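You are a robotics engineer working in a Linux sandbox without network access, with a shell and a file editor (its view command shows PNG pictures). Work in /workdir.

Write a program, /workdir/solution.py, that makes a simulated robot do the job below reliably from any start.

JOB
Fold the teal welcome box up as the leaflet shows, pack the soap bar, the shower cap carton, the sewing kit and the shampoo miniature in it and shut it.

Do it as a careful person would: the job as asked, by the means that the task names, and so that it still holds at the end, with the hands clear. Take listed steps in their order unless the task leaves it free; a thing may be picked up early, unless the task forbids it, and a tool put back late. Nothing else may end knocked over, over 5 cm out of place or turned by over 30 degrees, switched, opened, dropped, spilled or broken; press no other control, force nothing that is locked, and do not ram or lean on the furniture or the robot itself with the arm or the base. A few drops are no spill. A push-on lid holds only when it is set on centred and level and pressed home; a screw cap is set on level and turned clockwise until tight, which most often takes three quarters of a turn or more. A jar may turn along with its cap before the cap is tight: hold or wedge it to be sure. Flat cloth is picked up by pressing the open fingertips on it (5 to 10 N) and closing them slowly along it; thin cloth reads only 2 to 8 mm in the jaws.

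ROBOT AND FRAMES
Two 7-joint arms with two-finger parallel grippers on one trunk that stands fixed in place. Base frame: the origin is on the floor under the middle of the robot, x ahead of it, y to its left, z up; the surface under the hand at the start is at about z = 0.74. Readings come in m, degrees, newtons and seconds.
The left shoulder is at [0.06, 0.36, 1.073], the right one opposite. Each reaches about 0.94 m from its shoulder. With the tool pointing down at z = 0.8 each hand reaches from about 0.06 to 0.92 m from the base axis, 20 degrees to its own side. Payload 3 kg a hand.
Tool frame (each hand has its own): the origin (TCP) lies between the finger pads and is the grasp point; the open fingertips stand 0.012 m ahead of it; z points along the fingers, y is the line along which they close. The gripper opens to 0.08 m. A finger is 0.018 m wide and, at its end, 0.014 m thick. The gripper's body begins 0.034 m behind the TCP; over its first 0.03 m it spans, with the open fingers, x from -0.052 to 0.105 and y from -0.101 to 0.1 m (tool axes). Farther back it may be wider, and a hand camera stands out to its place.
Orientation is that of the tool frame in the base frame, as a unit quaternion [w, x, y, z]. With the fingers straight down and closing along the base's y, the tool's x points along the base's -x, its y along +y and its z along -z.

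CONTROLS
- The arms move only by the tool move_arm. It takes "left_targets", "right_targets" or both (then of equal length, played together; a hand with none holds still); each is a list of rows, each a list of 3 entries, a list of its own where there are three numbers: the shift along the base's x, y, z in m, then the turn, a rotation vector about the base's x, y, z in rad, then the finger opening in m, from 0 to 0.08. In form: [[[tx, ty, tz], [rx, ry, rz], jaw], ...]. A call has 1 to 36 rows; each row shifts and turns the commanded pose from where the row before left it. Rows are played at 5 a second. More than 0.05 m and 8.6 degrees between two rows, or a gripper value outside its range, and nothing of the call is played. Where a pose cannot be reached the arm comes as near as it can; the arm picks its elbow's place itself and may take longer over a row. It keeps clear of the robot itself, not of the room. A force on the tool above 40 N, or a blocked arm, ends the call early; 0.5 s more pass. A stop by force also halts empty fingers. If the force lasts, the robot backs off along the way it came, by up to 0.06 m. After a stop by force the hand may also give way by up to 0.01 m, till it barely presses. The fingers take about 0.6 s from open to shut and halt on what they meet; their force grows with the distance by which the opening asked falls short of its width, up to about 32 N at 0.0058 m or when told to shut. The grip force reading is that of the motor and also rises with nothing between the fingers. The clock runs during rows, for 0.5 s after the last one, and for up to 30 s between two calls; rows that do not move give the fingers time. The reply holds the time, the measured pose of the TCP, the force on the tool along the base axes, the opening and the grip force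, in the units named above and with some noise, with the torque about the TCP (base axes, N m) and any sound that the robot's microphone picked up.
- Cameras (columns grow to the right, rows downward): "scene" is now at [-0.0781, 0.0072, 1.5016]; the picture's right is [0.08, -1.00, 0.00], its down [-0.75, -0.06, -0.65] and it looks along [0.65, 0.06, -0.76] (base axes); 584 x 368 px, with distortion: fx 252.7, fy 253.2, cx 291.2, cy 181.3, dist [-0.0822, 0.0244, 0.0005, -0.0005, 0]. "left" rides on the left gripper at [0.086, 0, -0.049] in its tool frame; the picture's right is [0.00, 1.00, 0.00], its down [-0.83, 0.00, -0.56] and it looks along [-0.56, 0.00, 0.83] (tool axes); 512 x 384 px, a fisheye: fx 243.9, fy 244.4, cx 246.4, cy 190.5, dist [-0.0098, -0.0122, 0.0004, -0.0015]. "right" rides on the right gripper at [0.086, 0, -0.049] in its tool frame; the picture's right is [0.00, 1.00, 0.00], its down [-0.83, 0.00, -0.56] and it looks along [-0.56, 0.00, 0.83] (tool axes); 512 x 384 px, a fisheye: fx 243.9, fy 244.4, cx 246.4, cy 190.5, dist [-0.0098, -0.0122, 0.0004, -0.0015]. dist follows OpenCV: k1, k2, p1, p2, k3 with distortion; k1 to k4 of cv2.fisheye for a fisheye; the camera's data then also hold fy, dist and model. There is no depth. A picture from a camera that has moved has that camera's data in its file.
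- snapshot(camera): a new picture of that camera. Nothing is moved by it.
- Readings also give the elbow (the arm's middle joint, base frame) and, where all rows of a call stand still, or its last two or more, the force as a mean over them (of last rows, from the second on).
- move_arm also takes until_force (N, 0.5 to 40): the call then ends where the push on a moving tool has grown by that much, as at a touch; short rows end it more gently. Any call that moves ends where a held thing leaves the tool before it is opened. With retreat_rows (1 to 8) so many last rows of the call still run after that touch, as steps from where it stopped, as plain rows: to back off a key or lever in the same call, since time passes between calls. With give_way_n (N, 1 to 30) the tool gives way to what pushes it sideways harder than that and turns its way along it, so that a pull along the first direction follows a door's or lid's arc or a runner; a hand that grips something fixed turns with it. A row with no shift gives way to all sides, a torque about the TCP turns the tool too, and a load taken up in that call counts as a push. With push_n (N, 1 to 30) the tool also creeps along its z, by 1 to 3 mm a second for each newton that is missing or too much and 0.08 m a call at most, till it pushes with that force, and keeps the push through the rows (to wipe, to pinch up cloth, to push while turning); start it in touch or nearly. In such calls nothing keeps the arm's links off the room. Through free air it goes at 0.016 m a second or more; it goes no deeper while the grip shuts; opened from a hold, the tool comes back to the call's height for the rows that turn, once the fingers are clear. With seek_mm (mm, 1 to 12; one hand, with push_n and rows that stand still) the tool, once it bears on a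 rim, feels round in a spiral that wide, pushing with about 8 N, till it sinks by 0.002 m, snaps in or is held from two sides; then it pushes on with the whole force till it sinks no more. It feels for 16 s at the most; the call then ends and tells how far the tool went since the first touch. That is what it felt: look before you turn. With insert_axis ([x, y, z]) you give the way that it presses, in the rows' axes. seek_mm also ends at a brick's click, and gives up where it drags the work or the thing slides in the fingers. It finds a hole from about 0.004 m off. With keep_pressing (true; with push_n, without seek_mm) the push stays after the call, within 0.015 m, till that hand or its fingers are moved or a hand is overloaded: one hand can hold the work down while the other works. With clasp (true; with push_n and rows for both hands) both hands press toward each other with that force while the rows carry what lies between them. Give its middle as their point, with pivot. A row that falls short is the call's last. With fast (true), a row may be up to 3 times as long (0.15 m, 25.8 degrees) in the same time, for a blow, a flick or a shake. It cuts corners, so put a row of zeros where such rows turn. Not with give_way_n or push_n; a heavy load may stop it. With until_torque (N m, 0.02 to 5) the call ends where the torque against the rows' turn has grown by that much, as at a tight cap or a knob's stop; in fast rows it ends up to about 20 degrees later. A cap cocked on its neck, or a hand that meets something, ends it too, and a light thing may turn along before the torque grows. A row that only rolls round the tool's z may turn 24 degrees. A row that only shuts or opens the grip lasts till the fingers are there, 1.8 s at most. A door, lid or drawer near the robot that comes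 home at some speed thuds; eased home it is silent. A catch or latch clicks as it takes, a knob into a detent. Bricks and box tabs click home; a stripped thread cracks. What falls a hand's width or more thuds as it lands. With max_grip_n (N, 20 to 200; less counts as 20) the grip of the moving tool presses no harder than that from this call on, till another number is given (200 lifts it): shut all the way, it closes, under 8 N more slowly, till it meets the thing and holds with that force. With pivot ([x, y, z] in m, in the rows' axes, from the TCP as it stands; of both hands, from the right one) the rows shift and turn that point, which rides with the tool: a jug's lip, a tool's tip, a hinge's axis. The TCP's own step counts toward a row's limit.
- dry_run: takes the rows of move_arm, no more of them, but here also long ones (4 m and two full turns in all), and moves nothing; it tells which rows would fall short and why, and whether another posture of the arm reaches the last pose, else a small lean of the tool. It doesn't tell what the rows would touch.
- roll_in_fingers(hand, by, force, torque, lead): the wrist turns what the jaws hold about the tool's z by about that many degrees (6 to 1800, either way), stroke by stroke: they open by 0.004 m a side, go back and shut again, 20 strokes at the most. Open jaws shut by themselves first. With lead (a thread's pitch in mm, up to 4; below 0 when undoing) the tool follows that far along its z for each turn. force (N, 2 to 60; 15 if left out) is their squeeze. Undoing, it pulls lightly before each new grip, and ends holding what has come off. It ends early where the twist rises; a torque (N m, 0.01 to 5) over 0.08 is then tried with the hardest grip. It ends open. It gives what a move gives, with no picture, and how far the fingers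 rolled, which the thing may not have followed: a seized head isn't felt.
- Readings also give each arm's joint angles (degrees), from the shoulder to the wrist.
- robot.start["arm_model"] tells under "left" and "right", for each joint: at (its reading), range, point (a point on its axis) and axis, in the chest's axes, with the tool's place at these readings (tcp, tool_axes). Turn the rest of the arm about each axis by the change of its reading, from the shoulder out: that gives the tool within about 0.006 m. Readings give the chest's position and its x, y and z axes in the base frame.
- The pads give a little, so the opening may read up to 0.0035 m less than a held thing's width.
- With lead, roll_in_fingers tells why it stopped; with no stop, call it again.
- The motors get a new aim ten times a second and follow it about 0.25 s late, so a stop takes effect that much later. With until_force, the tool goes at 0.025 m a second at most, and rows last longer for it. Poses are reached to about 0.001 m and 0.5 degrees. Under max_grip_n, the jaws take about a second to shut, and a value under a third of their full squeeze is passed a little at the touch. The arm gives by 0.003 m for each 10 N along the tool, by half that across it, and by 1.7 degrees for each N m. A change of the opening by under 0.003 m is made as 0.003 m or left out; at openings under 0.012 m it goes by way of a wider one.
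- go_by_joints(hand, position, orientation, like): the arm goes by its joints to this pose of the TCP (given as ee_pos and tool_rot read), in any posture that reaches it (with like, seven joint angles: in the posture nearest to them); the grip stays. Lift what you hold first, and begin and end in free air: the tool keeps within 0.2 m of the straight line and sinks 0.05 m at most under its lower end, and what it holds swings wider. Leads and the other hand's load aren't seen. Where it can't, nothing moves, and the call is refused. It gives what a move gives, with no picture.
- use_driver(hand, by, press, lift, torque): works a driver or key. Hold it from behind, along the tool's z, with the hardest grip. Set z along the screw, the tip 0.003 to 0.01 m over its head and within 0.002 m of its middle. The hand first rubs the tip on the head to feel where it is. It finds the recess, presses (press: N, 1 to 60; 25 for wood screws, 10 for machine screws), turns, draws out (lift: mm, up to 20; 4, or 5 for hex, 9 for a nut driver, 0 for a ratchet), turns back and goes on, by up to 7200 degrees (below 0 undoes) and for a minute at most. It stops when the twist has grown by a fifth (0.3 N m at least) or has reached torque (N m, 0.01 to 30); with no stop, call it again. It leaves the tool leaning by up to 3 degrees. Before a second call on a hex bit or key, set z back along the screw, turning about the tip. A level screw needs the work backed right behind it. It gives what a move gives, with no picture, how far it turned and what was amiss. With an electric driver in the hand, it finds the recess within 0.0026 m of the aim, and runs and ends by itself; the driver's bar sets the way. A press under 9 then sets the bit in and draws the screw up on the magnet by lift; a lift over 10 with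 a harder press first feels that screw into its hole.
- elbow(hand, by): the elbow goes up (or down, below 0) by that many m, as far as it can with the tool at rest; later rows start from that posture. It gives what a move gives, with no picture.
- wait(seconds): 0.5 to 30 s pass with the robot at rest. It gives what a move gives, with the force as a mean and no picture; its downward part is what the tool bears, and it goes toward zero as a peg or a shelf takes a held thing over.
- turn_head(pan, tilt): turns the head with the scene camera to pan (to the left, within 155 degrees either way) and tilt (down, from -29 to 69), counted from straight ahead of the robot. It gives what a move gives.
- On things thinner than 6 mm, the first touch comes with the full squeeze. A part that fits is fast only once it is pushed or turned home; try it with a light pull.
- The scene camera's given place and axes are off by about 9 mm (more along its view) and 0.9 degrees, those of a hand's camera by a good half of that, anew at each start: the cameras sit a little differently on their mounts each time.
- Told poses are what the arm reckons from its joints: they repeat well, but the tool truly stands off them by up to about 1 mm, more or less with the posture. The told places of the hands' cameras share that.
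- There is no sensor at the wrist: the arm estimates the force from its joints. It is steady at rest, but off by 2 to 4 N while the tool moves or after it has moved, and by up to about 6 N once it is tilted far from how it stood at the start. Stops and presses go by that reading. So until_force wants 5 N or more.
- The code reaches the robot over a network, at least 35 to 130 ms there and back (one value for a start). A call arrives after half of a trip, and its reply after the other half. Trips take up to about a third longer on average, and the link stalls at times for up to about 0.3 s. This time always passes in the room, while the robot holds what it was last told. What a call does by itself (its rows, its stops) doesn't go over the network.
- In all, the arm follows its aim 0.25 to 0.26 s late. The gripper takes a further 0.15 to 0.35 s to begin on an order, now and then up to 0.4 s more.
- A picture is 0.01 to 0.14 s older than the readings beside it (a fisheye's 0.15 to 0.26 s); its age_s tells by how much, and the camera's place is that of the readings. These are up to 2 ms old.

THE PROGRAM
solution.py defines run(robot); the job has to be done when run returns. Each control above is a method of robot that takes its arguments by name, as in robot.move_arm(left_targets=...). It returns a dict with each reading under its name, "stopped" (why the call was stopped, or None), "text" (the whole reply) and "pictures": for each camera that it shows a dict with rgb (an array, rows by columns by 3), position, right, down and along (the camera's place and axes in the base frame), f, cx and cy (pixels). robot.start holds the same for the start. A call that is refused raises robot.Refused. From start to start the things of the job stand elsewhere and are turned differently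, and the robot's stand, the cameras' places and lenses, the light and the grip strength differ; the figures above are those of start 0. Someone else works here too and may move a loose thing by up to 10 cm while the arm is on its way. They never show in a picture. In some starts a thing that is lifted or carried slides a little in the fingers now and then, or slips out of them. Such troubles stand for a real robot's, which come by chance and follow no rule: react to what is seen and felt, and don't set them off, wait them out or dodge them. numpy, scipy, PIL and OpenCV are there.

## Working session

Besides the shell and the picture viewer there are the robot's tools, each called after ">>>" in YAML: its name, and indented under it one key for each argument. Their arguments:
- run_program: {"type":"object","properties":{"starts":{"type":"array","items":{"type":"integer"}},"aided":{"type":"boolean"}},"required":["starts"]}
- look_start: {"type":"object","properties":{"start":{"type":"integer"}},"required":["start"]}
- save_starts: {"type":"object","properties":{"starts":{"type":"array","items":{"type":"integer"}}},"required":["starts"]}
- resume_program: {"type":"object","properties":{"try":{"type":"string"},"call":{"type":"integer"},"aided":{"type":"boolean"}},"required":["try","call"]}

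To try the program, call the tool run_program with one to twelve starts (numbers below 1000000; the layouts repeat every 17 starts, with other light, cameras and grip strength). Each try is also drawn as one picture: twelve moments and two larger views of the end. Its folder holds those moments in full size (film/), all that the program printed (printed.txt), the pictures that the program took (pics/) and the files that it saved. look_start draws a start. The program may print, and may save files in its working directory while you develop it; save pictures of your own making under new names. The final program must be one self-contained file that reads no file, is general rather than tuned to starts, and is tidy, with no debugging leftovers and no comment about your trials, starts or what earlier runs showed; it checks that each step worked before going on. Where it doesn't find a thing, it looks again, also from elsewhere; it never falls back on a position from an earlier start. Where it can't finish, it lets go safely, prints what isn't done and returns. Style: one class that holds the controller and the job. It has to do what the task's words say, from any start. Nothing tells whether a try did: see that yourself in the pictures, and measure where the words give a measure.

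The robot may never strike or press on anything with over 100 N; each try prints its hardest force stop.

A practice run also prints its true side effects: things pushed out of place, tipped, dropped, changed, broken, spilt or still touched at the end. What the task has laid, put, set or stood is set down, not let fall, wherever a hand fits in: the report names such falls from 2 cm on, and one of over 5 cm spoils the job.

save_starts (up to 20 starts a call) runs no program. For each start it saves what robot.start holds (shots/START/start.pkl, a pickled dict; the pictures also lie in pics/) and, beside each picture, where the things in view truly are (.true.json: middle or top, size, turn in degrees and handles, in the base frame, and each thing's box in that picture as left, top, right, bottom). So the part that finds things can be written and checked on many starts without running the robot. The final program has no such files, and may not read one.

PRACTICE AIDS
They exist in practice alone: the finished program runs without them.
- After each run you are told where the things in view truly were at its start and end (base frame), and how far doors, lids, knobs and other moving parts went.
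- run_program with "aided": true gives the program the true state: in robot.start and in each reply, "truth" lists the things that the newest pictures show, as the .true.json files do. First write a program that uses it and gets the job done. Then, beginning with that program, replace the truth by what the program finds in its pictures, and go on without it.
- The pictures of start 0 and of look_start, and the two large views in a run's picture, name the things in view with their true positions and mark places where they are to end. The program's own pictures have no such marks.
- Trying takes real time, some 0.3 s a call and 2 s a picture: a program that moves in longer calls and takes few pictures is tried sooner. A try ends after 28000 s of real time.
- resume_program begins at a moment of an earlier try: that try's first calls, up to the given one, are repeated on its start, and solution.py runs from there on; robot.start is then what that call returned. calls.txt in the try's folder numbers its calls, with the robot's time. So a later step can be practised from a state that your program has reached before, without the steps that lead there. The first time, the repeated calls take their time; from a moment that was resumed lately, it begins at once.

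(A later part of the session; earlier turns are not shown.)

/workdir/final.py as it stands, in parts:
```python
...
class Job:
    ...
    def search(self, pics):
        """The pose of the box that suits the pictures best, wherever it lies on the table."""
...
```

View /tmp/t.png

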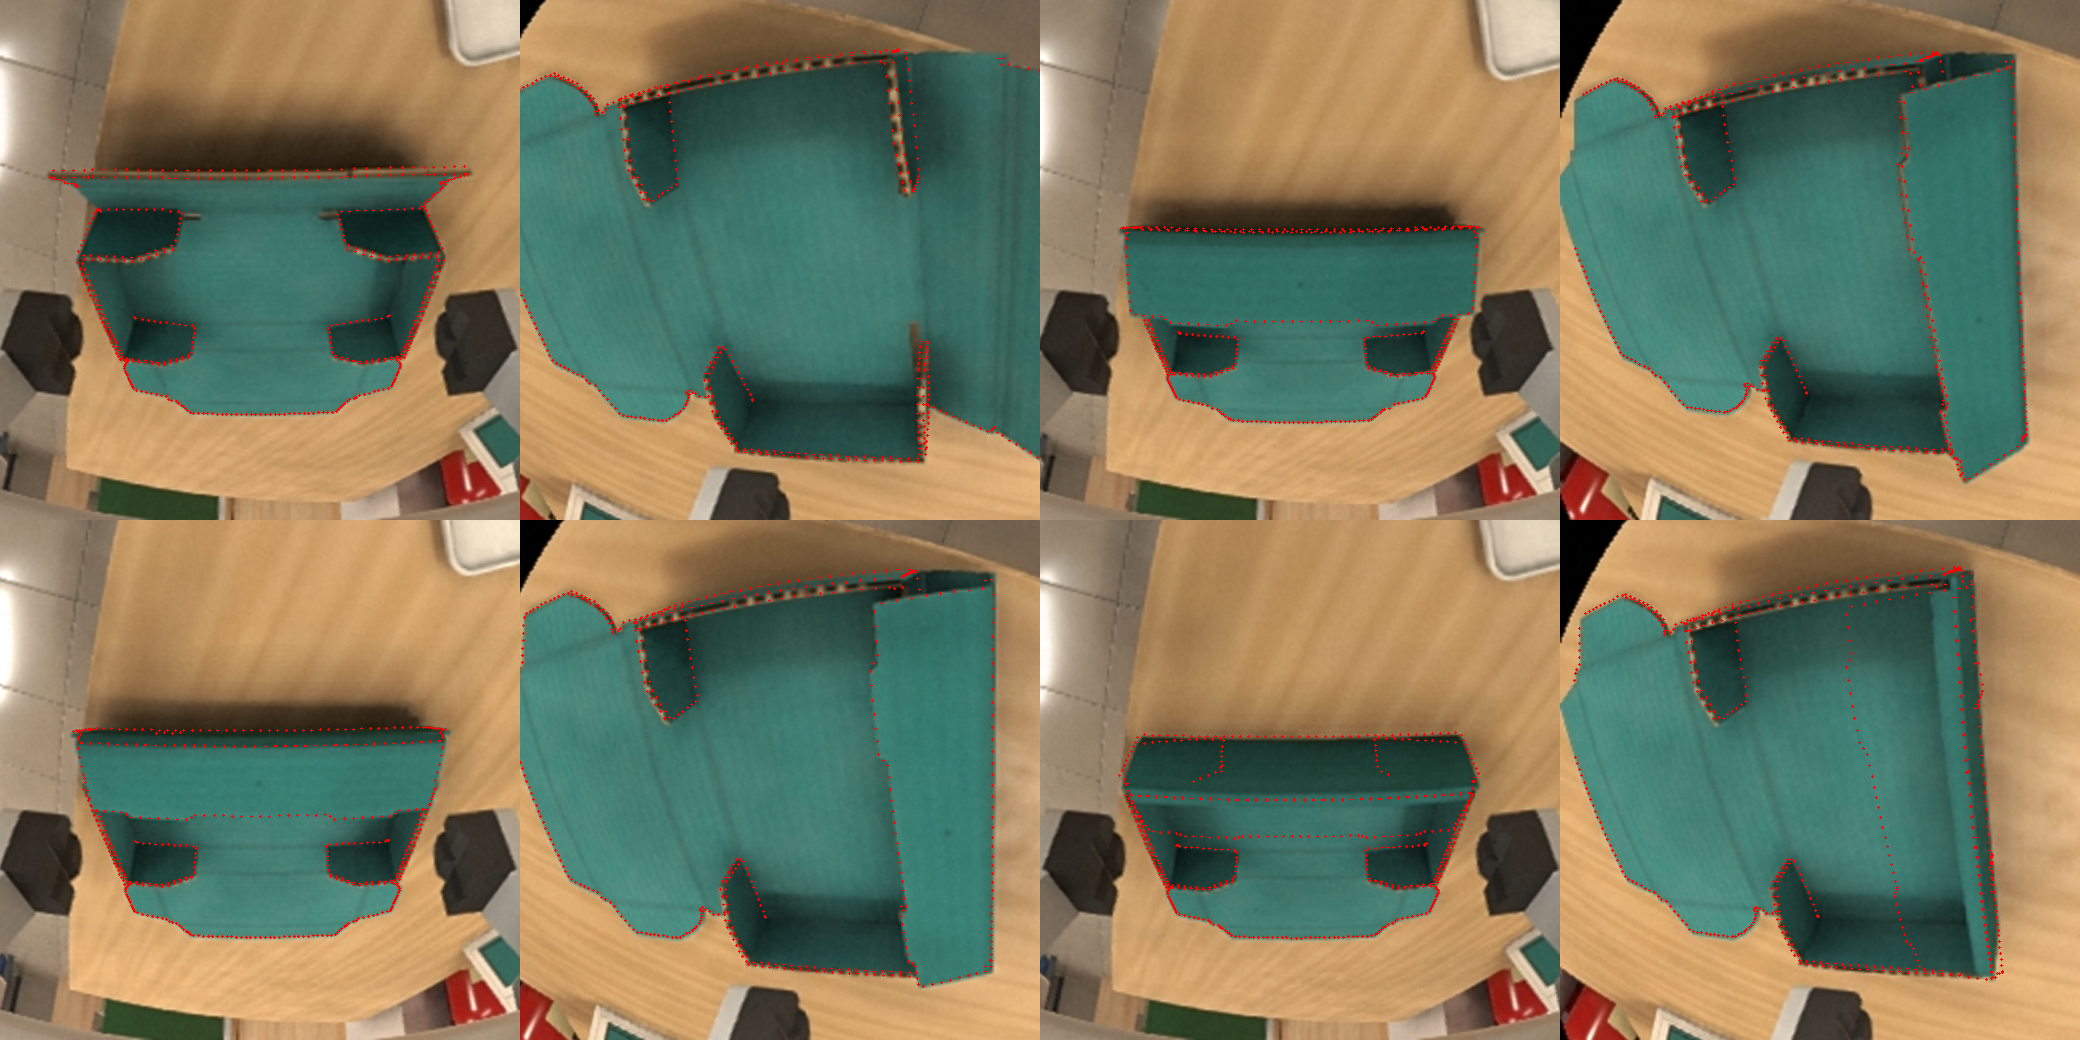

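```bash
cd /workdir; cat > /tmp/pinch.py <<'E'
import glob,re,sys
for d in sorted(sum((glob.glob('runs/%s_start*'%a) for a in sys.argv[1:]),[])):
    try: T=open(d+'/log.txt').read()
    except: continue
    if '== roll_front' not in T: continue
    T=T[T.index('== roll_front'):]; T=T.split('== raise_lid')[0]
    st={'WT':0,'IW':0,'FW':0}; out=[]; err=''
    for l in T.split('\n'):
        m=re.search(r'\[ *(-?[\d.]+) +(-?[\d.]+) +(-?[\d.]+) *\] FW=',l)
        if m: err='%4.1f'%(0.34*float(m[1])-0.94*float(m[2]))
        for k,v in re.findall(r'(WT|IW|FW)=(?:\d+/)?(-?\d+)',l): st[k]=int(v)
        m=re.search(r'T(strad|lock_).pin:\d+ L \[ *\S+ +(\S+) +(\S+) *\].* w(\S+) g(\d+)',l)
        if m: out.append('%d:%.0f/%.0f/%s'%(st['WT']+st['IW'],float(m[3]),float(m[4]),m[5]))
    print(d[5:].replace('_start','-'),err,' '.join(out[4:13]))
E
python3 /tmp/pinch.py 084 086 088
```

```text
084-85  0.5 133:21/34/1 142:15/33/2 148:10/30/2 155:6/27/2 160:4/24/2 166:5/19/6 178:5/16/0 178:5/12/0 180:5/9/40
084-86  0.3 127:22/33/2 138:15/33/2 144:11/31/2 150:6/28/3 156:4/25/6 158:4/24/12 164:4/20/14 173:4/14/6 181:4/9/27
084-87  0.6 126:23/33/2 136:16/33/2 144:12/31/2 151:6/28/3 158:4/24/7 162:4/22/8 168:4/18/7 172:4/14/12 181:4/9/38
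084-88 -0.8 128:22/34/1 138:16/34/3 147:9/31/2 151:6/29/3 158:5/25/4 159:5/24/13 166:4/18/10 172:5/15/12 181:5/9/29
084-89 -0.1 129:22/34/1 138:16/34/2 147:11/30/2 153:6/28/4 159:5/25/3 160:5/23/10 168:4/18/6 179:4/12/0 179:5/10/23
084-90 -0.4 128:22/34/1 137:16/34/2 147:11/30/2 151:6/28/3 158:4/25/3 161:4/22/10 168:4/18/6 178:4/11/1 179:5/9/25
084-91  0.4 131:22/33/1 139:16/34/2 148:10/30/2 153:6/28/4 159:4/25/3 161:5/22/9 169:4/17/6 173:4/14/10 181:5/9/27
084-92  1.2 133:21/33/1 139:15/34/3 147:10/30/2 152:5/28/3 158:5/25/2 164:5/21/2 172:5/14/6 177:4/11/0 181:6/9/31
084-93  1.6 129:21/33/0 136:16/34/1 144:11/31/3 152:6/28/2 161:5/24/6 162:5/21/13 178:5/16/0 178:4/12/0 179:5/9/42
084-94  0.8 131:22/32/2 140:15/32/3 146:9/31/3 152:6/28/3 158:5/25/6 161:5/22/12 167:5/18/10 178:4/12/0 178:4/9/35
084-95  1.4 128:22/33/1 137:16/34/2 145:11/31/3 153:5/28/2 157:4/25/6 158:4/24/14 167:5/18/9 173:5/14/8 180:4/9/28
084-96  0.4 128:22/34/0 138:15/33/3 144:11/31/3 150:6/28/3 159:5/24/2 165:4/20/3 169:5/17/4 174:5/13/11 180:5/9/44
086-100  0.5 129:23/32/3 138:17/33/4 148:9/31/2 154:6/27/4 159:5/24/7 163:5/21/8 172:4/14/2 177:5/12/6 180:4/9/40
086-101  2.5 129:22/33/0 137:16/34/2 144:11/32/3 150:6/29/4 157:4/25/4 158:4/24/13 165:4/20/9 171:5/15/9 180:4/9/24
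086-107  1.1 127:23/33/1 136:16/34/3 147:10/29/2 152:5/27/3 160:4/24/2 166:5/19/6 170:4/17/4 178:5/11/0 178:5/9/34
086-109  0.3 130:22/34/0 138:16/34/2 147:11/30/2 152:5/28/2 158:5/25/2 164:5/20/4 167:5/18/11 172:5/14/10 180:5/9/35
086-110  0.1 126:23/33/1 136:16/33/1 143:12/31/4 153:8/27/3 159:6/24/1 175:5/20/0 175:4/16/0 175:4/13/3 181:4/9/42
086-111  1.8 132:22/32/5 141:14/33/4 147:11/31/3 153:5/28/4 158:5/24/2 164:5/21/2 171:5/16/8 178:5/12/0 178:5/9/28
086-112  0.4 129:22/34/2 138:14/34/2 145:8/32/4 151:4/28/4 157:3/25/7 161:3/22/14 167:4/19/12 177:4/12/0 179:5/9/45
086-113  1.3 128:23/34/1 138:17/34/2 146:12/30/2 152:5/29/2 158:5/24/2 167:5/19/3 169:5/17/4 174:5/13/9 181:4/9/38
086-115  1.3 130:22/33/1 139:16/33/2 148:11/30/2 154:5/27/3 161:4/22/3 165:5/20/2 178:4/16/0 178:4/12/0 179:5/9/27
086-116  0.7 127:22/33/1 137:16/34/2 147:10/30/3 153:6/28/3 159:5/24/2 165:5/20/8 169:5/17/6 178:5/12/0 180:5/9/35
086-97 -0.0 123:24/34/2 135:16/34/2 144:12/30/3 153:7/27/2 159:6/24/2 163:5/21/6 179:4/16/0 179:4/12/0 179:5/10/28
086-99  1.8 127:24/34/1 137:17/33/1 147:8/32/2 153:6/27/2 159:4/24/2 166:4/19/6 169:5/17/7 177:5/12/0 181:5/9/33
088-120  1.5 126:23/34/1 135:16/34/2 143:11/32/3 150:5/28/2 156:5/25/6 159:5/24/15 165:5/20/16 176:4/12/1 181:5/9/36
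088-124  1.5 130:22/34/1 139:16/34/3 148:9/30/3 152:6/28/3 161:4/23/5 164:5/21/3 169:5/17/4 177:5/12/2 180:4/9/24
088-126  1.9 130:22/34/1 139:16/34/3 147:8/31/4 153:6/28/3 159:5/24/8 163:5/21/8 178:4/16/0 178:4/12/0 180:5/9/38
088-129 -0.1 131:23/34/1 141:16/34/2 149:9/31/3 153:4/28/2 159:4/24/5 162:4/22/11 168:5/18/9 174:4/13/5 181:5/9/39
088-130 -0.1 130:23/32/6 140:16/33/3 146:11/30/2 153:8/27/2 156:4/25/7 165:4/20/4 178:4/16/0 178:4/12/0 180:5/9/36
088-131  0.4 134:20/34/5 140:16/33/2 147:11/30/3 137:4/36/19 138:4/35/23 139:4/35/21 140:4/34/20 140:4/34/21 142:5/34/19
088-132  1.8 129:22/33/0 138:16/34/3 145:9/32/3 151:6/28/3 158:4/24/2 164:4/20/4 169:5/17/6 173:5/14/10 181:4/9/36
088-133  0.3 128:23/34/2 137:17/34/2 147:11/30/3 152:5/28/2 158:5/25/2 168:5/19/2 169:4/17/3 178:5/11/2 181:5/9/40
088-134  0.1 132:21/33/1 139:15/34/2 147:9/31/3 151:5/28/4 156:5/25/7 166:5/19/4 167:5/18/8 177:4/11/2 180:5/9/29
088-135  1.0 133:21/32/2 139:17/32/2 144:11/31/2 151:6/28/3 156:5/25/6 159:5/24/15 164:5/20/14 174:5/13/6 180:5/9/30
088-136  1.5 127:23/33/1 135:17/34/2 145:11/30/3 153:6/27/3 158:4/24/2 167:5/19/3 169:5/17/6 179:5/11/0 179:5/9/34
088-141  1.9 130:23/33/3 139:16/32/2 146:8/31/2 150:4/29/6 160:4/23/4 163:4/21/3 172:5/14/9 172:5/14/9 180:4/9/27
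```

```bash
cd /workdir; sed -n '/== roll_front/,/== raise_lid_rim/p' runs/088_start131/log.txt | cut -c1-130 | tail -32; for d in runs/08[23]*; do grep -l "lock_.pin.*w3[3-9]" $d/log.txt; done 2>/dev/null | head; python3 /tmp/pinch.py 083 082 | head -30
```

```text
== roll_front #270
#313 L14 l 2 ok 623 4/0 544,-188,-161 [-2.6 -0.2 -0.8] WT=9/8  
#346 L15 l 2 ok 624 5/0 545,-189,-161 [-2.  -1.1 -0.7] FW=32/30 WT=11/10  
#358 Traise.fol:866 L [  -0.7 -160.9   39.3] F[-1 -1 -1] w13.5 g0 | RS=88 IW=5
#360 Traise.fol:867 L [ -0.9 -48.5  59. ] F[-2 -5  3] w13.0 g0 | lfe=90 rfe=90 FW=91 WT=41 IW=15 BW=2
#362 Traise.fol:868 L [ -1.5 -40.3  46.1] F[-2 -2  6] w13.2 g0 | LS=87 lfe=96 rfe=96 WT=75 IW=13 BW=-0
#364 Tstrad.pin:889 L [ -1.1 -50.6  46.7] F[-3  2  3] w42.1 g1 | lfe=89 rfe=89 FW=83 WT=81
#366 Tstrad.pin:889 L [ -1.1 -50.2  40.6] F[-2  1  3] w45.4 g0 | FW=85 WT=84
#368 Tstrad.pin:889 L [ -0.9 -46.4  34.5] F[-2  0  3] w39.7 g0 | FW=87 WT=93
#370 Tstrad.pin:889 L [ -1.2 -44.6  28.9] F[-2  0  6] w36.7 g1 | RS=90 lfe=90 rfe=90 WT=98 IW=18
#377 Tstrad.pin:889 L [ -1.2 -45.   20.5] F[-1 -1  4] w33.5 g5 | LS=91 IW=36
#379 Tstrad.pin:889 L [ -0.9 -45.8  15.8] F[-1  0  5] w33.2 g2 | FW=88 IW=42
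   ! #380 stopped in row 3 (left hand): the held thing left the tool; the commanded pose is now the measured o
#382 Tlock_.pin:910 L [ -1.4 -44.4  10.8] F[-2 -1  6] w30.5 g3 | IW=49
   ! #383 stopped in row 4 (left hand): the held thing left the tool; the commanded pose is now the measured o
#385 Tlock_.pin:910 L [  0.1 -47.    4.1] F[-1  0  2] w35.6 g19 | FW=86 WT=84 IW=53
#387 Tlock_.pin:910 L [  0.  -49.4   4. ] F[-1  0  2] w35.1 g23 | WT=80 IW=58
#389 Tlock_.pin:910 L [ -0.3 -50.7   3.8] F[ 0 -1  2] w34.8 g21 | WT=78 IW=61
#391 Tlock_.pin:910 L [ -0.2 -52.8   4. ] F[ 0 -1  2] w34.3 g20 | IW=62
#393 Tlock_.pin:910 L [  0.1 -55.2   4. ] F[0 0 2] w34.3 g21 | WT=76 IW=64
#395 Tlock_.pin:910 L [  0.2 -55.8   4.6] F[0 0 1] w34.0 g19 | IW=66
#397 Tlock_.pin:913 L [ -0.1 -53.6   5.6] F[-1  0  1] w33.8 g19 | WT=73 IW=67
#399 Tlock_.pin:913 L [ -0.7 -53.4   5.6] F[-1  0  1] w10.3 g24 | FW=90 WT=70 IW=108 BW=-2
#401 Tlock_.gri:916 L [ -0.7 -53.6   5.6] F[-1  0  1] w17.0 g0 | BW=-0
#404 Tlock_.gri:918 L [  0.3 -56.5  12.9] F[-1  1  0] w9.2 g20 | 
#406 Tlock_.pin:921 L [ -0.2 -55.7  12.7] F[ 1 -4 12] w9.2 g21 | 
#408 Tlock_.pin:921 L [ -0.7 -54.6  12.5] F[ 0 -3 12] w9.7 g22 | WT=76 IW=104
   ! #409 heard: click, click
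#410 Tlock_.pin:921 L [ -1.  -54.1  12.3] F[ 0 -4 12] w10.8 g24 | WT=80 IW=101
#413 Tlock_.gri:923 L [ -0.2 -56.8  11.5] F[-1  0  0] w79.9 g0 | IW=99
== raise_lid_rim #413
```

```bash
cd /workdir; grep -B3 -A3 "out of reach" runs/088_start126/log.txt runs/088_start129/log.txt -h | cut -c1-170; sed -n 426,436p runs/088_start126/calls.txt; cat /tmp/evalitems.py
```

```text
#427 Tlock_.pin:921 L [ -0.5 -55.4   6.7] F[ 0 -2  4] w9.5 g19 | WT=75 IW=105
#429 Tlock_.pin:921 L [ -0.1 -54.2   7.3] F[0 0 5] w10.3 g23 | WT=78 IW=102
#431 Tlock_.pin:921 L [ -0.5 -53.6   7.7] F[ 1 -1  8] w11.2 g22 | BW=2
   ! #432 left hand out of reach, approached as far as the arm can: row 1 (row 1: the arm can't take that pose
#433 Tlock_.gri:916 L [ -0.3 -51.9  10.5] F[ 0 -1  0] w17.3 g0 | IW=100 BW=-0
#436 Tlock_.gri:918 L [ -0.1 -59.4   6.8] F[ 0 -1 -2] w9.5 g24 | WT=80
#438 Tlock_.pin:921 L [ -0.3 -58.7   6.8] F[ 0 -5  9] w9.5 g24 | 
--
#449 Tlock_.pin:921 L [ -0.2 -55.8   6.8] F[ 0 -1  0] w9.4 g18 | IW=106 BW=2
#451 Tlock_.pin:921 L [ -0.5 -54.6   7.4] F[ 0 -2  1] w10.1 g22 | WT=77 IW=103
#453 Tlock_.pin:921 L [ -0.6 -54.4   8. ] F[ 0 -5  5] w11.1 g21 | 
   ! #454 left hand out of reach, approached as far as the arm can: row 1 (row 1: the arm can't take that pose
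#455 Tlock_.gri:916 L [ -0.7 -53.6   9.9] F[ 1 -1 -4] w17.0 g0 | BW=-0
#458 Tlock_.gri:918 L [  0.3 -57.9   7.3] F[ 0 -1 -4] w9.4 g23 | 
#460 Tlock_.pin:921 L [ -0.1 -56.6   6.9] F[ 1 -4  8] w9.4 g22 | 
426 778.2 s move_arm
427 778.2 s snapshot
428 779.6 s move_arm
429 779.7 s snapshot
430 781.1 s move_arm
431 781.2 s snapshot
432 784.0 s move_arm
433 784.0 s snapshot
434 785.2 s move_arm
435 786.6 s move_arm
436 786.7 s snapshot
import sys; sys.path.insert(0,'/workdir')
from vtest import *
import collections
acc=collections.defaultdict(list); t0=time.time(); n=0
for d in data.runs(sys.argv[1]):
    L=data.looks(d); I=[l for l in L if l['kind']=='item']
    if not I: continue
    j=charted(L)
    for l in I[:40]:
        if len(sys.argv)>2 and not l['name'].startswith(sys.argv[2]): continue
        j.mount=dict(l['mount']); pic=pics_of(j,l)[0]; t=pic['T'].get(l['name']); x=j.spot(l['h'],pic,l['name'],l['near']); n+=1
        if t is None:
            if x is not None: print('no truth',d,l['n'],l['name'],x)
            continue
        c=np.array(t['centre'])*1000
        if x is None:
            if np.linalg.norm(c[:2]-l['near'])<150: print('NONE',d,l['n'],l['name'],c,l['near'])
            continue
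        e=np.r_[rot('z',-t['yaw'])[:2,:2]@(x[:2]-c[:2]),wrap(2*(x[2]-t['yaw']))/2,x[3]-(c[2]-8.5-j.table)]
        acc[l['name']].append(e)
        if abs(e[:2]+[6*('sham' in l['name']),0]).max()>4+2*('sham' in l['name']) or abs(e[2])>7 or abs(e[3])>5: print('off',d,l['n'],l['name'],e,t.get('tilt'))
for k,v in acc.items(): print(k,len(v),np.median(v,0),np.std(v,0))
print(n,'looks',(time.time()-t0)/n)
```

```bash
cd /workdir; grep -rhE "out of reach|stopped in row|fell short|falls short" runs/*/log.txt runs/*/printed.txt log.txt 2>/dev/null | sed -E 's/#[0-9]+ //; s/[0-9]+(\.[0-9]+)?/N/g; s/left|right/H/g' | awk '{print length($0) "\t" $0}' | sort | uniq -c | sort -k2,2nr | head -24 | cut -c1-520; grep -c "out of reach" runs/08[2-8]*/log.txt | grep -v ":0"
```

```text
      1 213	y -N n [N N N] support N [-N  N  N] [-N -N  N] [-N  N -N] stopped in row N (H hand): the force on the tool passed its limit at N N (the readings are from after the stop); the commanded pose is now the measured one
      1 202	touch t=N r p [ N  -N  N] F [N, N, N] w N N stopped in row N (H hand): the force on the tool changed by as much as was asked; the commanded pose now lies on the row's line, as far along as the tool got 
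      1 199	drag t=N r p [ N -N  N] F [N, -N, N] w N N stopped in row N (H hand): the force on the tool passed its limit at N N (the readings are from after the stop); the commanded pose is now the measured one 
     12 165	stopped stopped in row N (H hand): the force on the tool changed by as much as was asked; the commanded pose now lies on the row's line, as far along as the tool got
      2 163	stopped stopped in row N (H hand): the force on the tool passed its limit at N N (the readings are from after the stop); the commanded pose is now the measured one
      1 157	stopped in row N (H hand): the force on the tool changed by as much as was asked; the commanded pose now lies on the row's line, as far along as the tool got
      1 131	   ! stopped in row N (H hand): the force on the tool passed its limit at N N (the readings are from after the stop); the commanded
     13 130	   ! stopped in row N (H hand): the force on the tool passed its limit at N N (the readings are from after the stop); the commande
      1 129	   ! stopped in row N (H hand): the force on the tool passed its limit at N N (the readings are from after the stop); the command
      5 127	   ! H hand out of reach, approached as far as the arm can: row N (row N: joint N at its end (N is at the shoulder); short by N
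      1 126	   ! H hand out of reach, approached as far as the arm can: row N (row N: the arm would meet the other arm; short by N m and N
      3 123	   ! H hand out of reach, approached as far as the arm can: row N (row N: the arm is stretched; short by N m and N degrees)
      1 118	H hand out of reach, approached as far as the arm can: row N (row N: the arm is stretched; short by N m and N degrees)
      1 112	   ! H hand out of reach, approached as far as the arm can: row N (row N: the arm can't take that pose from this
      5 112	   ! H hand out of reach, approached as far as the arm can: row N (row N: joint N at its end (N is at the should
      8 112	   ! H hand out of reach, approached as far as the arm can: row N (row N: the arm would meet the other arm; shor
     87 111	   ! stopped in row N (H hand): the force on the tool passed its limit at N N (the readings are from after the 
      1 110	 t=N r p [ N -N   N] F [N, N, N] w N N stopped in row N (H hand): the force on the tool changed by as much as 
     54 110	   ! stopped in row N (H hand): the force on the tool passed its limit at N N (the readings are from after the
      2 109	   ! stopped in row N (H hand): the force on the tool passed its limit at N N (the readings are from after th
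      6 108	   ! H hand out of reach, approached as far as the arm can: row N (row N: the arm is stretched; short by N m
      4 102	   ! H hand out of reach, approached as far as the arm can: row N (row N: the arm can't take that pose
      2 101	   ! stopped in row N (H hand): the force on the tool passed its limit at N N (the readings are from 
    101 101	   ! stopped in row N (H hand): the held thing H the tool; the commanded pose is now the measured one
runs/082_start51/log.txt:2
runs/082_start53/log.txt:1
runs/082_start54/log.txt:2
runs/082_start56/log.txt:1
runs/082_start59/log.txt:2
runs/083_start75/log.txt:6
runs/083_start76/log.txt:1
runs/086_start113/log.txt:1
runs/086_start99/log.txt:1
runs/088_start126/log.txt:1
runs/088_start129/log.txt:1
```

```bash
cd /workdir && wc -l final.py && sed -n 1,330p final.py
```

```text
1250 final.py
"""Folds the teal welcome box as its leaflet shows, packs the four amenities in it and shuts it.

The box is modelled as hinged panels. Fitting that model to the hand cameras' pictures gives its pose and every fold's angle.
"""
import contextlib
import itertools

import cv2
import numpy as np
from scipy import ndimage
from scipy.spatial.transform import Rotation

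HANDS = ('left', 'right')
OTHER = {'left': 'right', 'right': 'left'}
SIGN = {'left': -1, 'right': 1}
TIP = 11.7
FINGER = 14.
HOVER = 130.
SHOULDER = np.array([60., 360])
TEAL, WOOD, TRAY = (-0.62, 0.03), (0.19, -0.26), (0.025, 0)
FLIP = np.diag([1., -1, -1])
WORKPLACE = np.array([540., -190, 200])
MAP_CORNER, MAP_CELLS, CELL = np.array([150., -750]), (190, 280), 5.
GRID = MAP_CORNER + CELL * np.moveaxis(np.indices(MAP_CELLS), 0, -1)
HALF_BLANK = [(0, -148), (45, -148), (90, -146), (125, -109), (136, -89), (138, -30), (138, 30), (136, 103), (125, 141), (125, 188),
              (75, 240), (25, 240)]
# Length, width, colour, and the place in the box with the direction in which the thing is pushed there.
ITEMS = {'soap bar': (54, 37, (0.06, -0.11), (64, 1, 0)),
         'shower cap carton': (60, 36, (-0.19, 0.16), (-64, 1, 180)),
         'sewing kit': (56, 36, (0.28, 0.06), (0, -19, -90)),
         'shampoo miniature': (53, 31, (-0.22, -0.22), (0, 21, -90))}
ITEM_HEIGHT = 17


def rot(axis, deg):
    return Rotation.from_euler(axis, deg, degrees=True).as_matrix()


def sin(a):
    return np.sin(np.radians(a))


def cos(a):
    return np.cos(np.radians(a))


def ray(a):
    return np.array([cos(a), sin(a)])


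def unit(v):
    return np.array(v) / np.linalg.norm(v)


def wrap(a):
    return (a + 180) % 360 - 180


def mirrored(points):
    return list(points) + [(-x, y) for x, y in points[::-1]]


def placed(points, poses):
    """Box-frame points in the table plane, for each of a stack of box poses."""
    x, y = np.transpose(points)
    X, Y, a = np.moveaxis(np.asarray(poses, float), -1, 0)[..., None]
    return np.stack([X + x * cos(a) - y * sin(a), Y + x * sin(a) + y * cos(a)], -1)


def project(pic, points):
    x, y, z = np.moveaxis((points - pic['origin']) @ pic['axes'], -1, 0)
    k = pic['dist']
    if pic['model'] == 'fisheye':
        r = np.hypot(x, y) + 1e-9
        t = np.minimum(np.arctan2(r, z), 1.6)
        scale = t * np.polyval([*k[3::-1], 1], t * t) / r
        u, v = x * scale, y * scale
    else:
        a, b = x / np.maximum(z, 1), y / np.maximum(z, 1)
        r2 = a * a + b * b
        scale = np.polyval([k[4], k[1], k[0], 1], np.minimum(r2, 2.5))
        u = a * scale + 2 * k[2] * a * b + k[3] * (r2 + 2 * a * a)
        v = b * scale + 2 * k[3] * a * b + k[2] * (r2 + 2 * b * b)
    return np.stack([pic['f'] * u + pic['cx'], pic['fy'] * v + pic['cy']], -1)


def sample(image, pixels):
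    return cv2.remap(image, pixels.astype(np.float32), None, cv2.INTER_LINEAR)


def mounted(pic, error):
    """The picture with its camera shifted and turned by the error of its mount."""
    turn = Rotation.from_rotvec(error[3:], degrees=True).as_matrix()
    return dict(pic, origin=pic['origin'] + pic['axes'] @ error[:3], axes=pic['axes'] @ turn)


def filled(shape, outlines):
    mask = np.zeros(shape, np.uint8)
    for outline in outlines:
        cv2.fillPoly(mask, [np.int32(outline * 16)], 1, shift=4)
    return mask


def coverage(weights, outlines):
    """The sum of a picture's weights within the outlines."""
    mask = filled(weights.shape, outlines)
    return cv2.mean(weights, mask)[0] * cv2.countNonZero(mask)


@contextlib.contextmanager
def reported(name):
    """Prints a trouble with the named thing and goes on."""
    try:
        yield
    except RuntimeError as trouble:
        print('The %s: %s.' % (name, trouble))


def climb(score, x, steps, rounds=4):
    """A pattern search for the highest score, whose steps are halved each round."""
    best = score(x)
    for scale in 0.5 ** np.arange(rounds):
        before = None
        while best != before:
            before = best
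            for step in np.r_[steps, np.negative(steps)] * scale:
                while (value := score(x + step)) > best:
                    x, best = x + step, value
    return x, best


def cut_out():
    """For each panel of the blank: its parent, a point of its crease, the direction away from that, and its outline."""
    tab = [(71, -145.7), (71, -148.5), (36, -148.5), (36, -145.7)]
    panels = {'base': (None, (0, 0), 0, mirrored([(96.5, -59.2), (96.5, 59.1)])),
              'front wall': ('base', (0, -59.2), -90, mirrored([(97.5, -59.2), (97.5, -100.2)])),
              'wall top': ('front wall', (0, -100.2), -90, mirrored([(93, -100.2), (93, -107.1)])),
              'inner wall': ('wall top', (0, -107.1), -90, mirrored([(93, -107.1), (90.4, -145.7), *tab])),
              'back wall': ('base', (0, 59.1), 90, mirrored([(96.5, 59.1), (96.5, 100)])),
              'lid': ('back wall', (0, 100), 90, mirrored([(93, 100), (93, 208.4)])),
              'lid flap': ('lid', (0, 208.4), 90, mirrored([(87, 208.4), (75, 240.8)]))}
    wing = [(92.5, 107.3), (100, 109.3), (105, 112.8), (111.5, 119.6), (118, 129.6), (124.7, 142), (124.7, 188.8), (92.5, 201.8)]
    for side, s in SIGN.items():
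        for name, parent, crease, az, outline in (
                (' side', 'base', (96.5, 0), 90 - 90 * s, [(96.5, -56), (137.7, -56), (137.7, 56), (96.5, 56)]),
                (' front ear', side + ' side', (0, -56), -90, [(100.3, -56), (100.3, -109), (125.5, -109), (135.5, -89), (135.5, -56)]),
                (' back ear', side + ' side', (0, 56), 90, [(100.3, 56), (100.3, 103.6), (125.5, 103.6), (135, 83.6), (135, 56)]),
                (' lid wing', 'lid', (92.5, 165), 90 - 90 * s, wing)):
            panels[side + name] = parent, np.multiply(crease, (s, 1)), az, np.multiply(outline, (s, 1))
    return panels


def scans(names):
    """Groups of panels whose angles are sought together, each with the angles to try. An overbent side has its ears bent back."""
    pairs = list(itertools.product(range(0, 97, 6), repeat=2))
    if 'inner wall' in names:
        return [(names, [(a, b, c) for a, b in pairs for c in ((20, 40, 60) if b > 45 else (0,))] + [(90, 76, 104)])]
    if 'front wall' in names or 'back wall' in names:
        return [(names, pairs)]
    return [([name, name.replace('side', 'front ear'), name.replace('side', 'back ear')],
             [(a, ear, ear) for a in range(0, 101, 3) for ear in (0, -12, -24, -36) if a > 70 or not ear]) if name.endswith('side')
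            else ([name], np.arange(-48 * ('ear' in name), 113, 3)[:, None]) for name in names]


PANELS = cut_out()
NAMES = list(PANELS)


class Job:
    """Lengths are in mm, angles in degrees. The box frame has x along the walls' length and y toward the lid."""

    def __init__(self, robot):
        self.robot = robot
        self.last = robot.start
        self.table = 740.4
        self.p, self.R = {}, {}
        self.jaw = {h: float(np.clip(self.width(h), 0, 80)) for h in HANDS}
        self.sync()
        self.box, self.front_spin, self.clicks, self.doubted = None, 90, 0, np.inf
        self.angle = dict.fromkeys(NAMES, 0.)
        self.aims = itertools.cycle((-57.3, -59.5, -55))
        self.seen, self.maps, self.white, self.mount = {}, {}, {}, {}
        self.trace_blank()

    # ---- readings

    def pos(self, h):
        return np.array(self.last[h + '_ee_pos']) * 1000

    def ori(self, h):
        w, x, y, z = self.last[h + '_tool_rot']
        return Rotation.from_quat([x, y, z, w]).as_matrix()

    def force(self, h):
        return np.array(self.last[h + '_ft_force'])

    def width(self, h):
        return self.last[h + '_grip_width'] * 1000

    def squeeze(self, h):
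        return self.last[h + '_grasp_force']

    def sync(self):
        for h in HANDS:
            self.p[h], self.R[h] = self.pos(h), self.ori(h)

    # ---- motion

    def play(self, tracks, step=30., turn=8., **options):
        """Plays {hand: [(position, rotation, jaw), ...]}, where None keeps a value, and tells whether it got to the end."""
        rows = {h: [] for h in tracks}
        now = {h: (self.p[h], self.R[h], self.jaw[h]) for h in tracks}
        for i in range(max(map(len, tracks.values()))):
            legs, n = {}, 1
            for h, track in tracks.items():
                goal = track[min(i, len(track) - 1)]
                goal = tuple(a if a is not None else b for a, b in zip(goal, now[h]))
                d = goal[0] - now[h][0]
                w = Rotation.from_matrix(goal[1] @ now[h][1].T).as_rotvec()
                legs[h], now[h] = (d, w, goal[2]), goal
                n = max(n, int(np.ceil(max(np.linalg.norm(d) / step, np.degrees(np.linalg.norm(w)) / turn) - 1e-6)))
            for h, (d, w, jaw) in legs.items():
                rows[h] += [[(d / n / 1000).tolist(), (w / n).tolist(), float(jaw) / 1000]] * n
        for i in range(0, len(next(iter(rows.values()))), 36):
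            self.last = self.robot.move_arm(**{h + '_targets': r[i:i + 36] for h, r in rows.items()}, **options)
            self.clicks += self.last['text'].count('click')
            done = not self.last['stopped'] and 'out of reach' not in self.last['text']
            if not done:
                break
        for h in tracks:
            self.p[h], self.R[h], self.jaw[h] = now[h]
        if not done:
            self.sync()
        return done

    def follow(self, h, track, **options):
        if not self.play({h: track}, **options) or np.linalg.norm(self.pos(h) - self.p[h]) > 20:
            raise RuntimeError('the %s hand was stopped' % h)

    def shift(self, h, d, **options):
        return self.play({h: [(self.p[h] + np.array(d, float), None, None)]}, **options)

    def grip(self, h, jaw, **options):
        self.play({h: [(None, None, jaw)]}, **options)

    def loosen(self, h):
        if self.squeeze(h) > 2 and self.width(h) > 1:
            self.grip(h, min(self.width(h) + 14, 80))

    def wait(self, seconds):
        self.last = self.robot.wait(seconds=seconds)

    def arm(self, h, q):
        """Tool positions, rotations and Jacobians (m, rad) for a stack of postures."""
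        model, start = self.robot.start['arm_model'][h], self.robot.start
        R, t = np.tile(np.eye(3), (len(q), 1, 1)), np.tile(start['chest position'], (len(q), 1))
        axes, points = [], []
        for i in range(7):
            axes.append(R @ unit(model['axis'][i]))
            points.append(R @ model['point'][i] + t)
            turn = Rotation.from_rotvec(axes[i] * np.radians(q[:, i:i + 1] - model['at'][i])).as_matrix()
            R, t = turn @ R, np.einsum('nij,nj->ni', turn, t - points[i]) + points[i]
        p = R @ model['tcp'] + t
        J = np.stack([np.c_[np.cross(a, p - o), 0.3 * a] for a, o in zip(axes, points)], 2)
        return p, R @ np.transpose(model['tool_axes']), J

    def solve(self, h, q, p, R, rounds, free=np.ones(7)):
        for _ in range(rounds):
            at, M, J = self.arm(h, q)
            J = J * free
            miss = np.c_[p / 1000 - at, 0.3 * Rotation.from_matrix(R @ M.transpose(0, 2, 1)).as_rotvec()]
            step = np.einsum('nij,ni->nj', J, np.linalg.solve(J @ J.transpose(0, 2, 1) + 2e-4 * np.eye(6), miss[..., None])[..., 0])
            q = q + np.degrees(step) / np.maximum(1, 3 * np.abs(step).max(1, keepdims=True))
        return q, np.linalg.norm(miss, axis=1) * 1000

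    def posture(self, h, poses):
        """The joint angles at the first pose from which the arm follows all poses with the most room, and that room."""
        side = -SIGN[h]
        low, high = np.transpose(self.robot.start['arm_model'][h]['range'])
        p, R = poses[0][:2]
        bearing = np.degrees(np.arctan2(p[1] - side * SHOULDER[1], p[0] - SHOULDER[0]))
        out = np.arange(-20., 61, 10)
        roll = wrap(side * (np.degrees(np.arctan2(R[1, 0], R[0, 0])) - bearing) - 135) - 45
        q = np.array([[-side * bearing - o, 35, o, 120, o, 40, roll] for o in out])
        q, _ = self.solve(h, q, p, R, 14, np.arange(7) > 0)
        q[:, 6] = wrap(q[:, 6] + 45) - 45
        first, room = q, np.full(len(q), 30.)
        for goal, M in (pose[:2] for pose in poses):
            w = Rotation.from_matrix(M @ R.T).as_rotvec()
            n = int(max(np.linalg.norm(goal - p) / 60, np.linalg.norm(w) / 0.3)) + 1
            for k in np.arange(1, n + 1) / n:
                q, miss = self.solve(h, q, p + (goal - p) * k, Rotation.from_rotvec(w * k).as_matrix() @ R, 4)
                room = np.min([room, (q - low).min(1), (high - q).min(1), 20 + 0.4 * q[:, 5], 130 - abs(q[:, 4]), q[:, 3] - 25, 30 - 10 * miss], 0)
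            p, R = goal, M
        best = np.argmax(room - 0.1 * abs(out - 10))
        return first[best], room[best]

    def above(self, pose):
        return np.r_[pose[0][:2], max(pose[0][2], self.table + HOVER)], pose[1]

    def room(self, h, poses):
        return self.posture(h, [self.above(poses[0]), *poses])[1]

    def hover(self, h, *poses):
        """Up and across to above the first pose, in a posture that suits all of them."""
        (above, R), jaw = self.above(poses[0]), poses[0][2]
        joints = self.posture(h, [(above, R), *poses])[0]
        self.loosen(h)
        self.shift(h, [0, 0, max(0, self.table + HOVER - self.p[h][2])], max_grip_n=200)
        x, y, z, w = Rotation.from_matrix(R).as_quat()
        try:
            self.last = self.robot.go_by_joints(hand=h, position=(above / 1000).tolist(), orientation=[w, x, y, z], like=joints.tolist())
        except self.robot.Refused as why:
            raise RuntimeError(why)
        self.p[h], self.R[h] = above, R
        if self.last['stopped']:
            self.sync()
            raise RuntimeError('the %s hand was stopped on its way' % h)
        if jaw is not None and abs(jaw - self.jaw[h]) > 1:
            self.grip(h, jaw)

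    def travel(self, h, *poses):
        self.hover(h, *poses)
        self.follow(h, poses[:1], step=20)

    def park(self, h):
        home = np.array([450., -SIGN[h] * 510, self.table + 240])
        if np.linalg.norm(self.pos(h) - home) > 10:
            self.hover(h, (home, rot('z', -SIGN[h] * 100) @ FLIP, 80))
```

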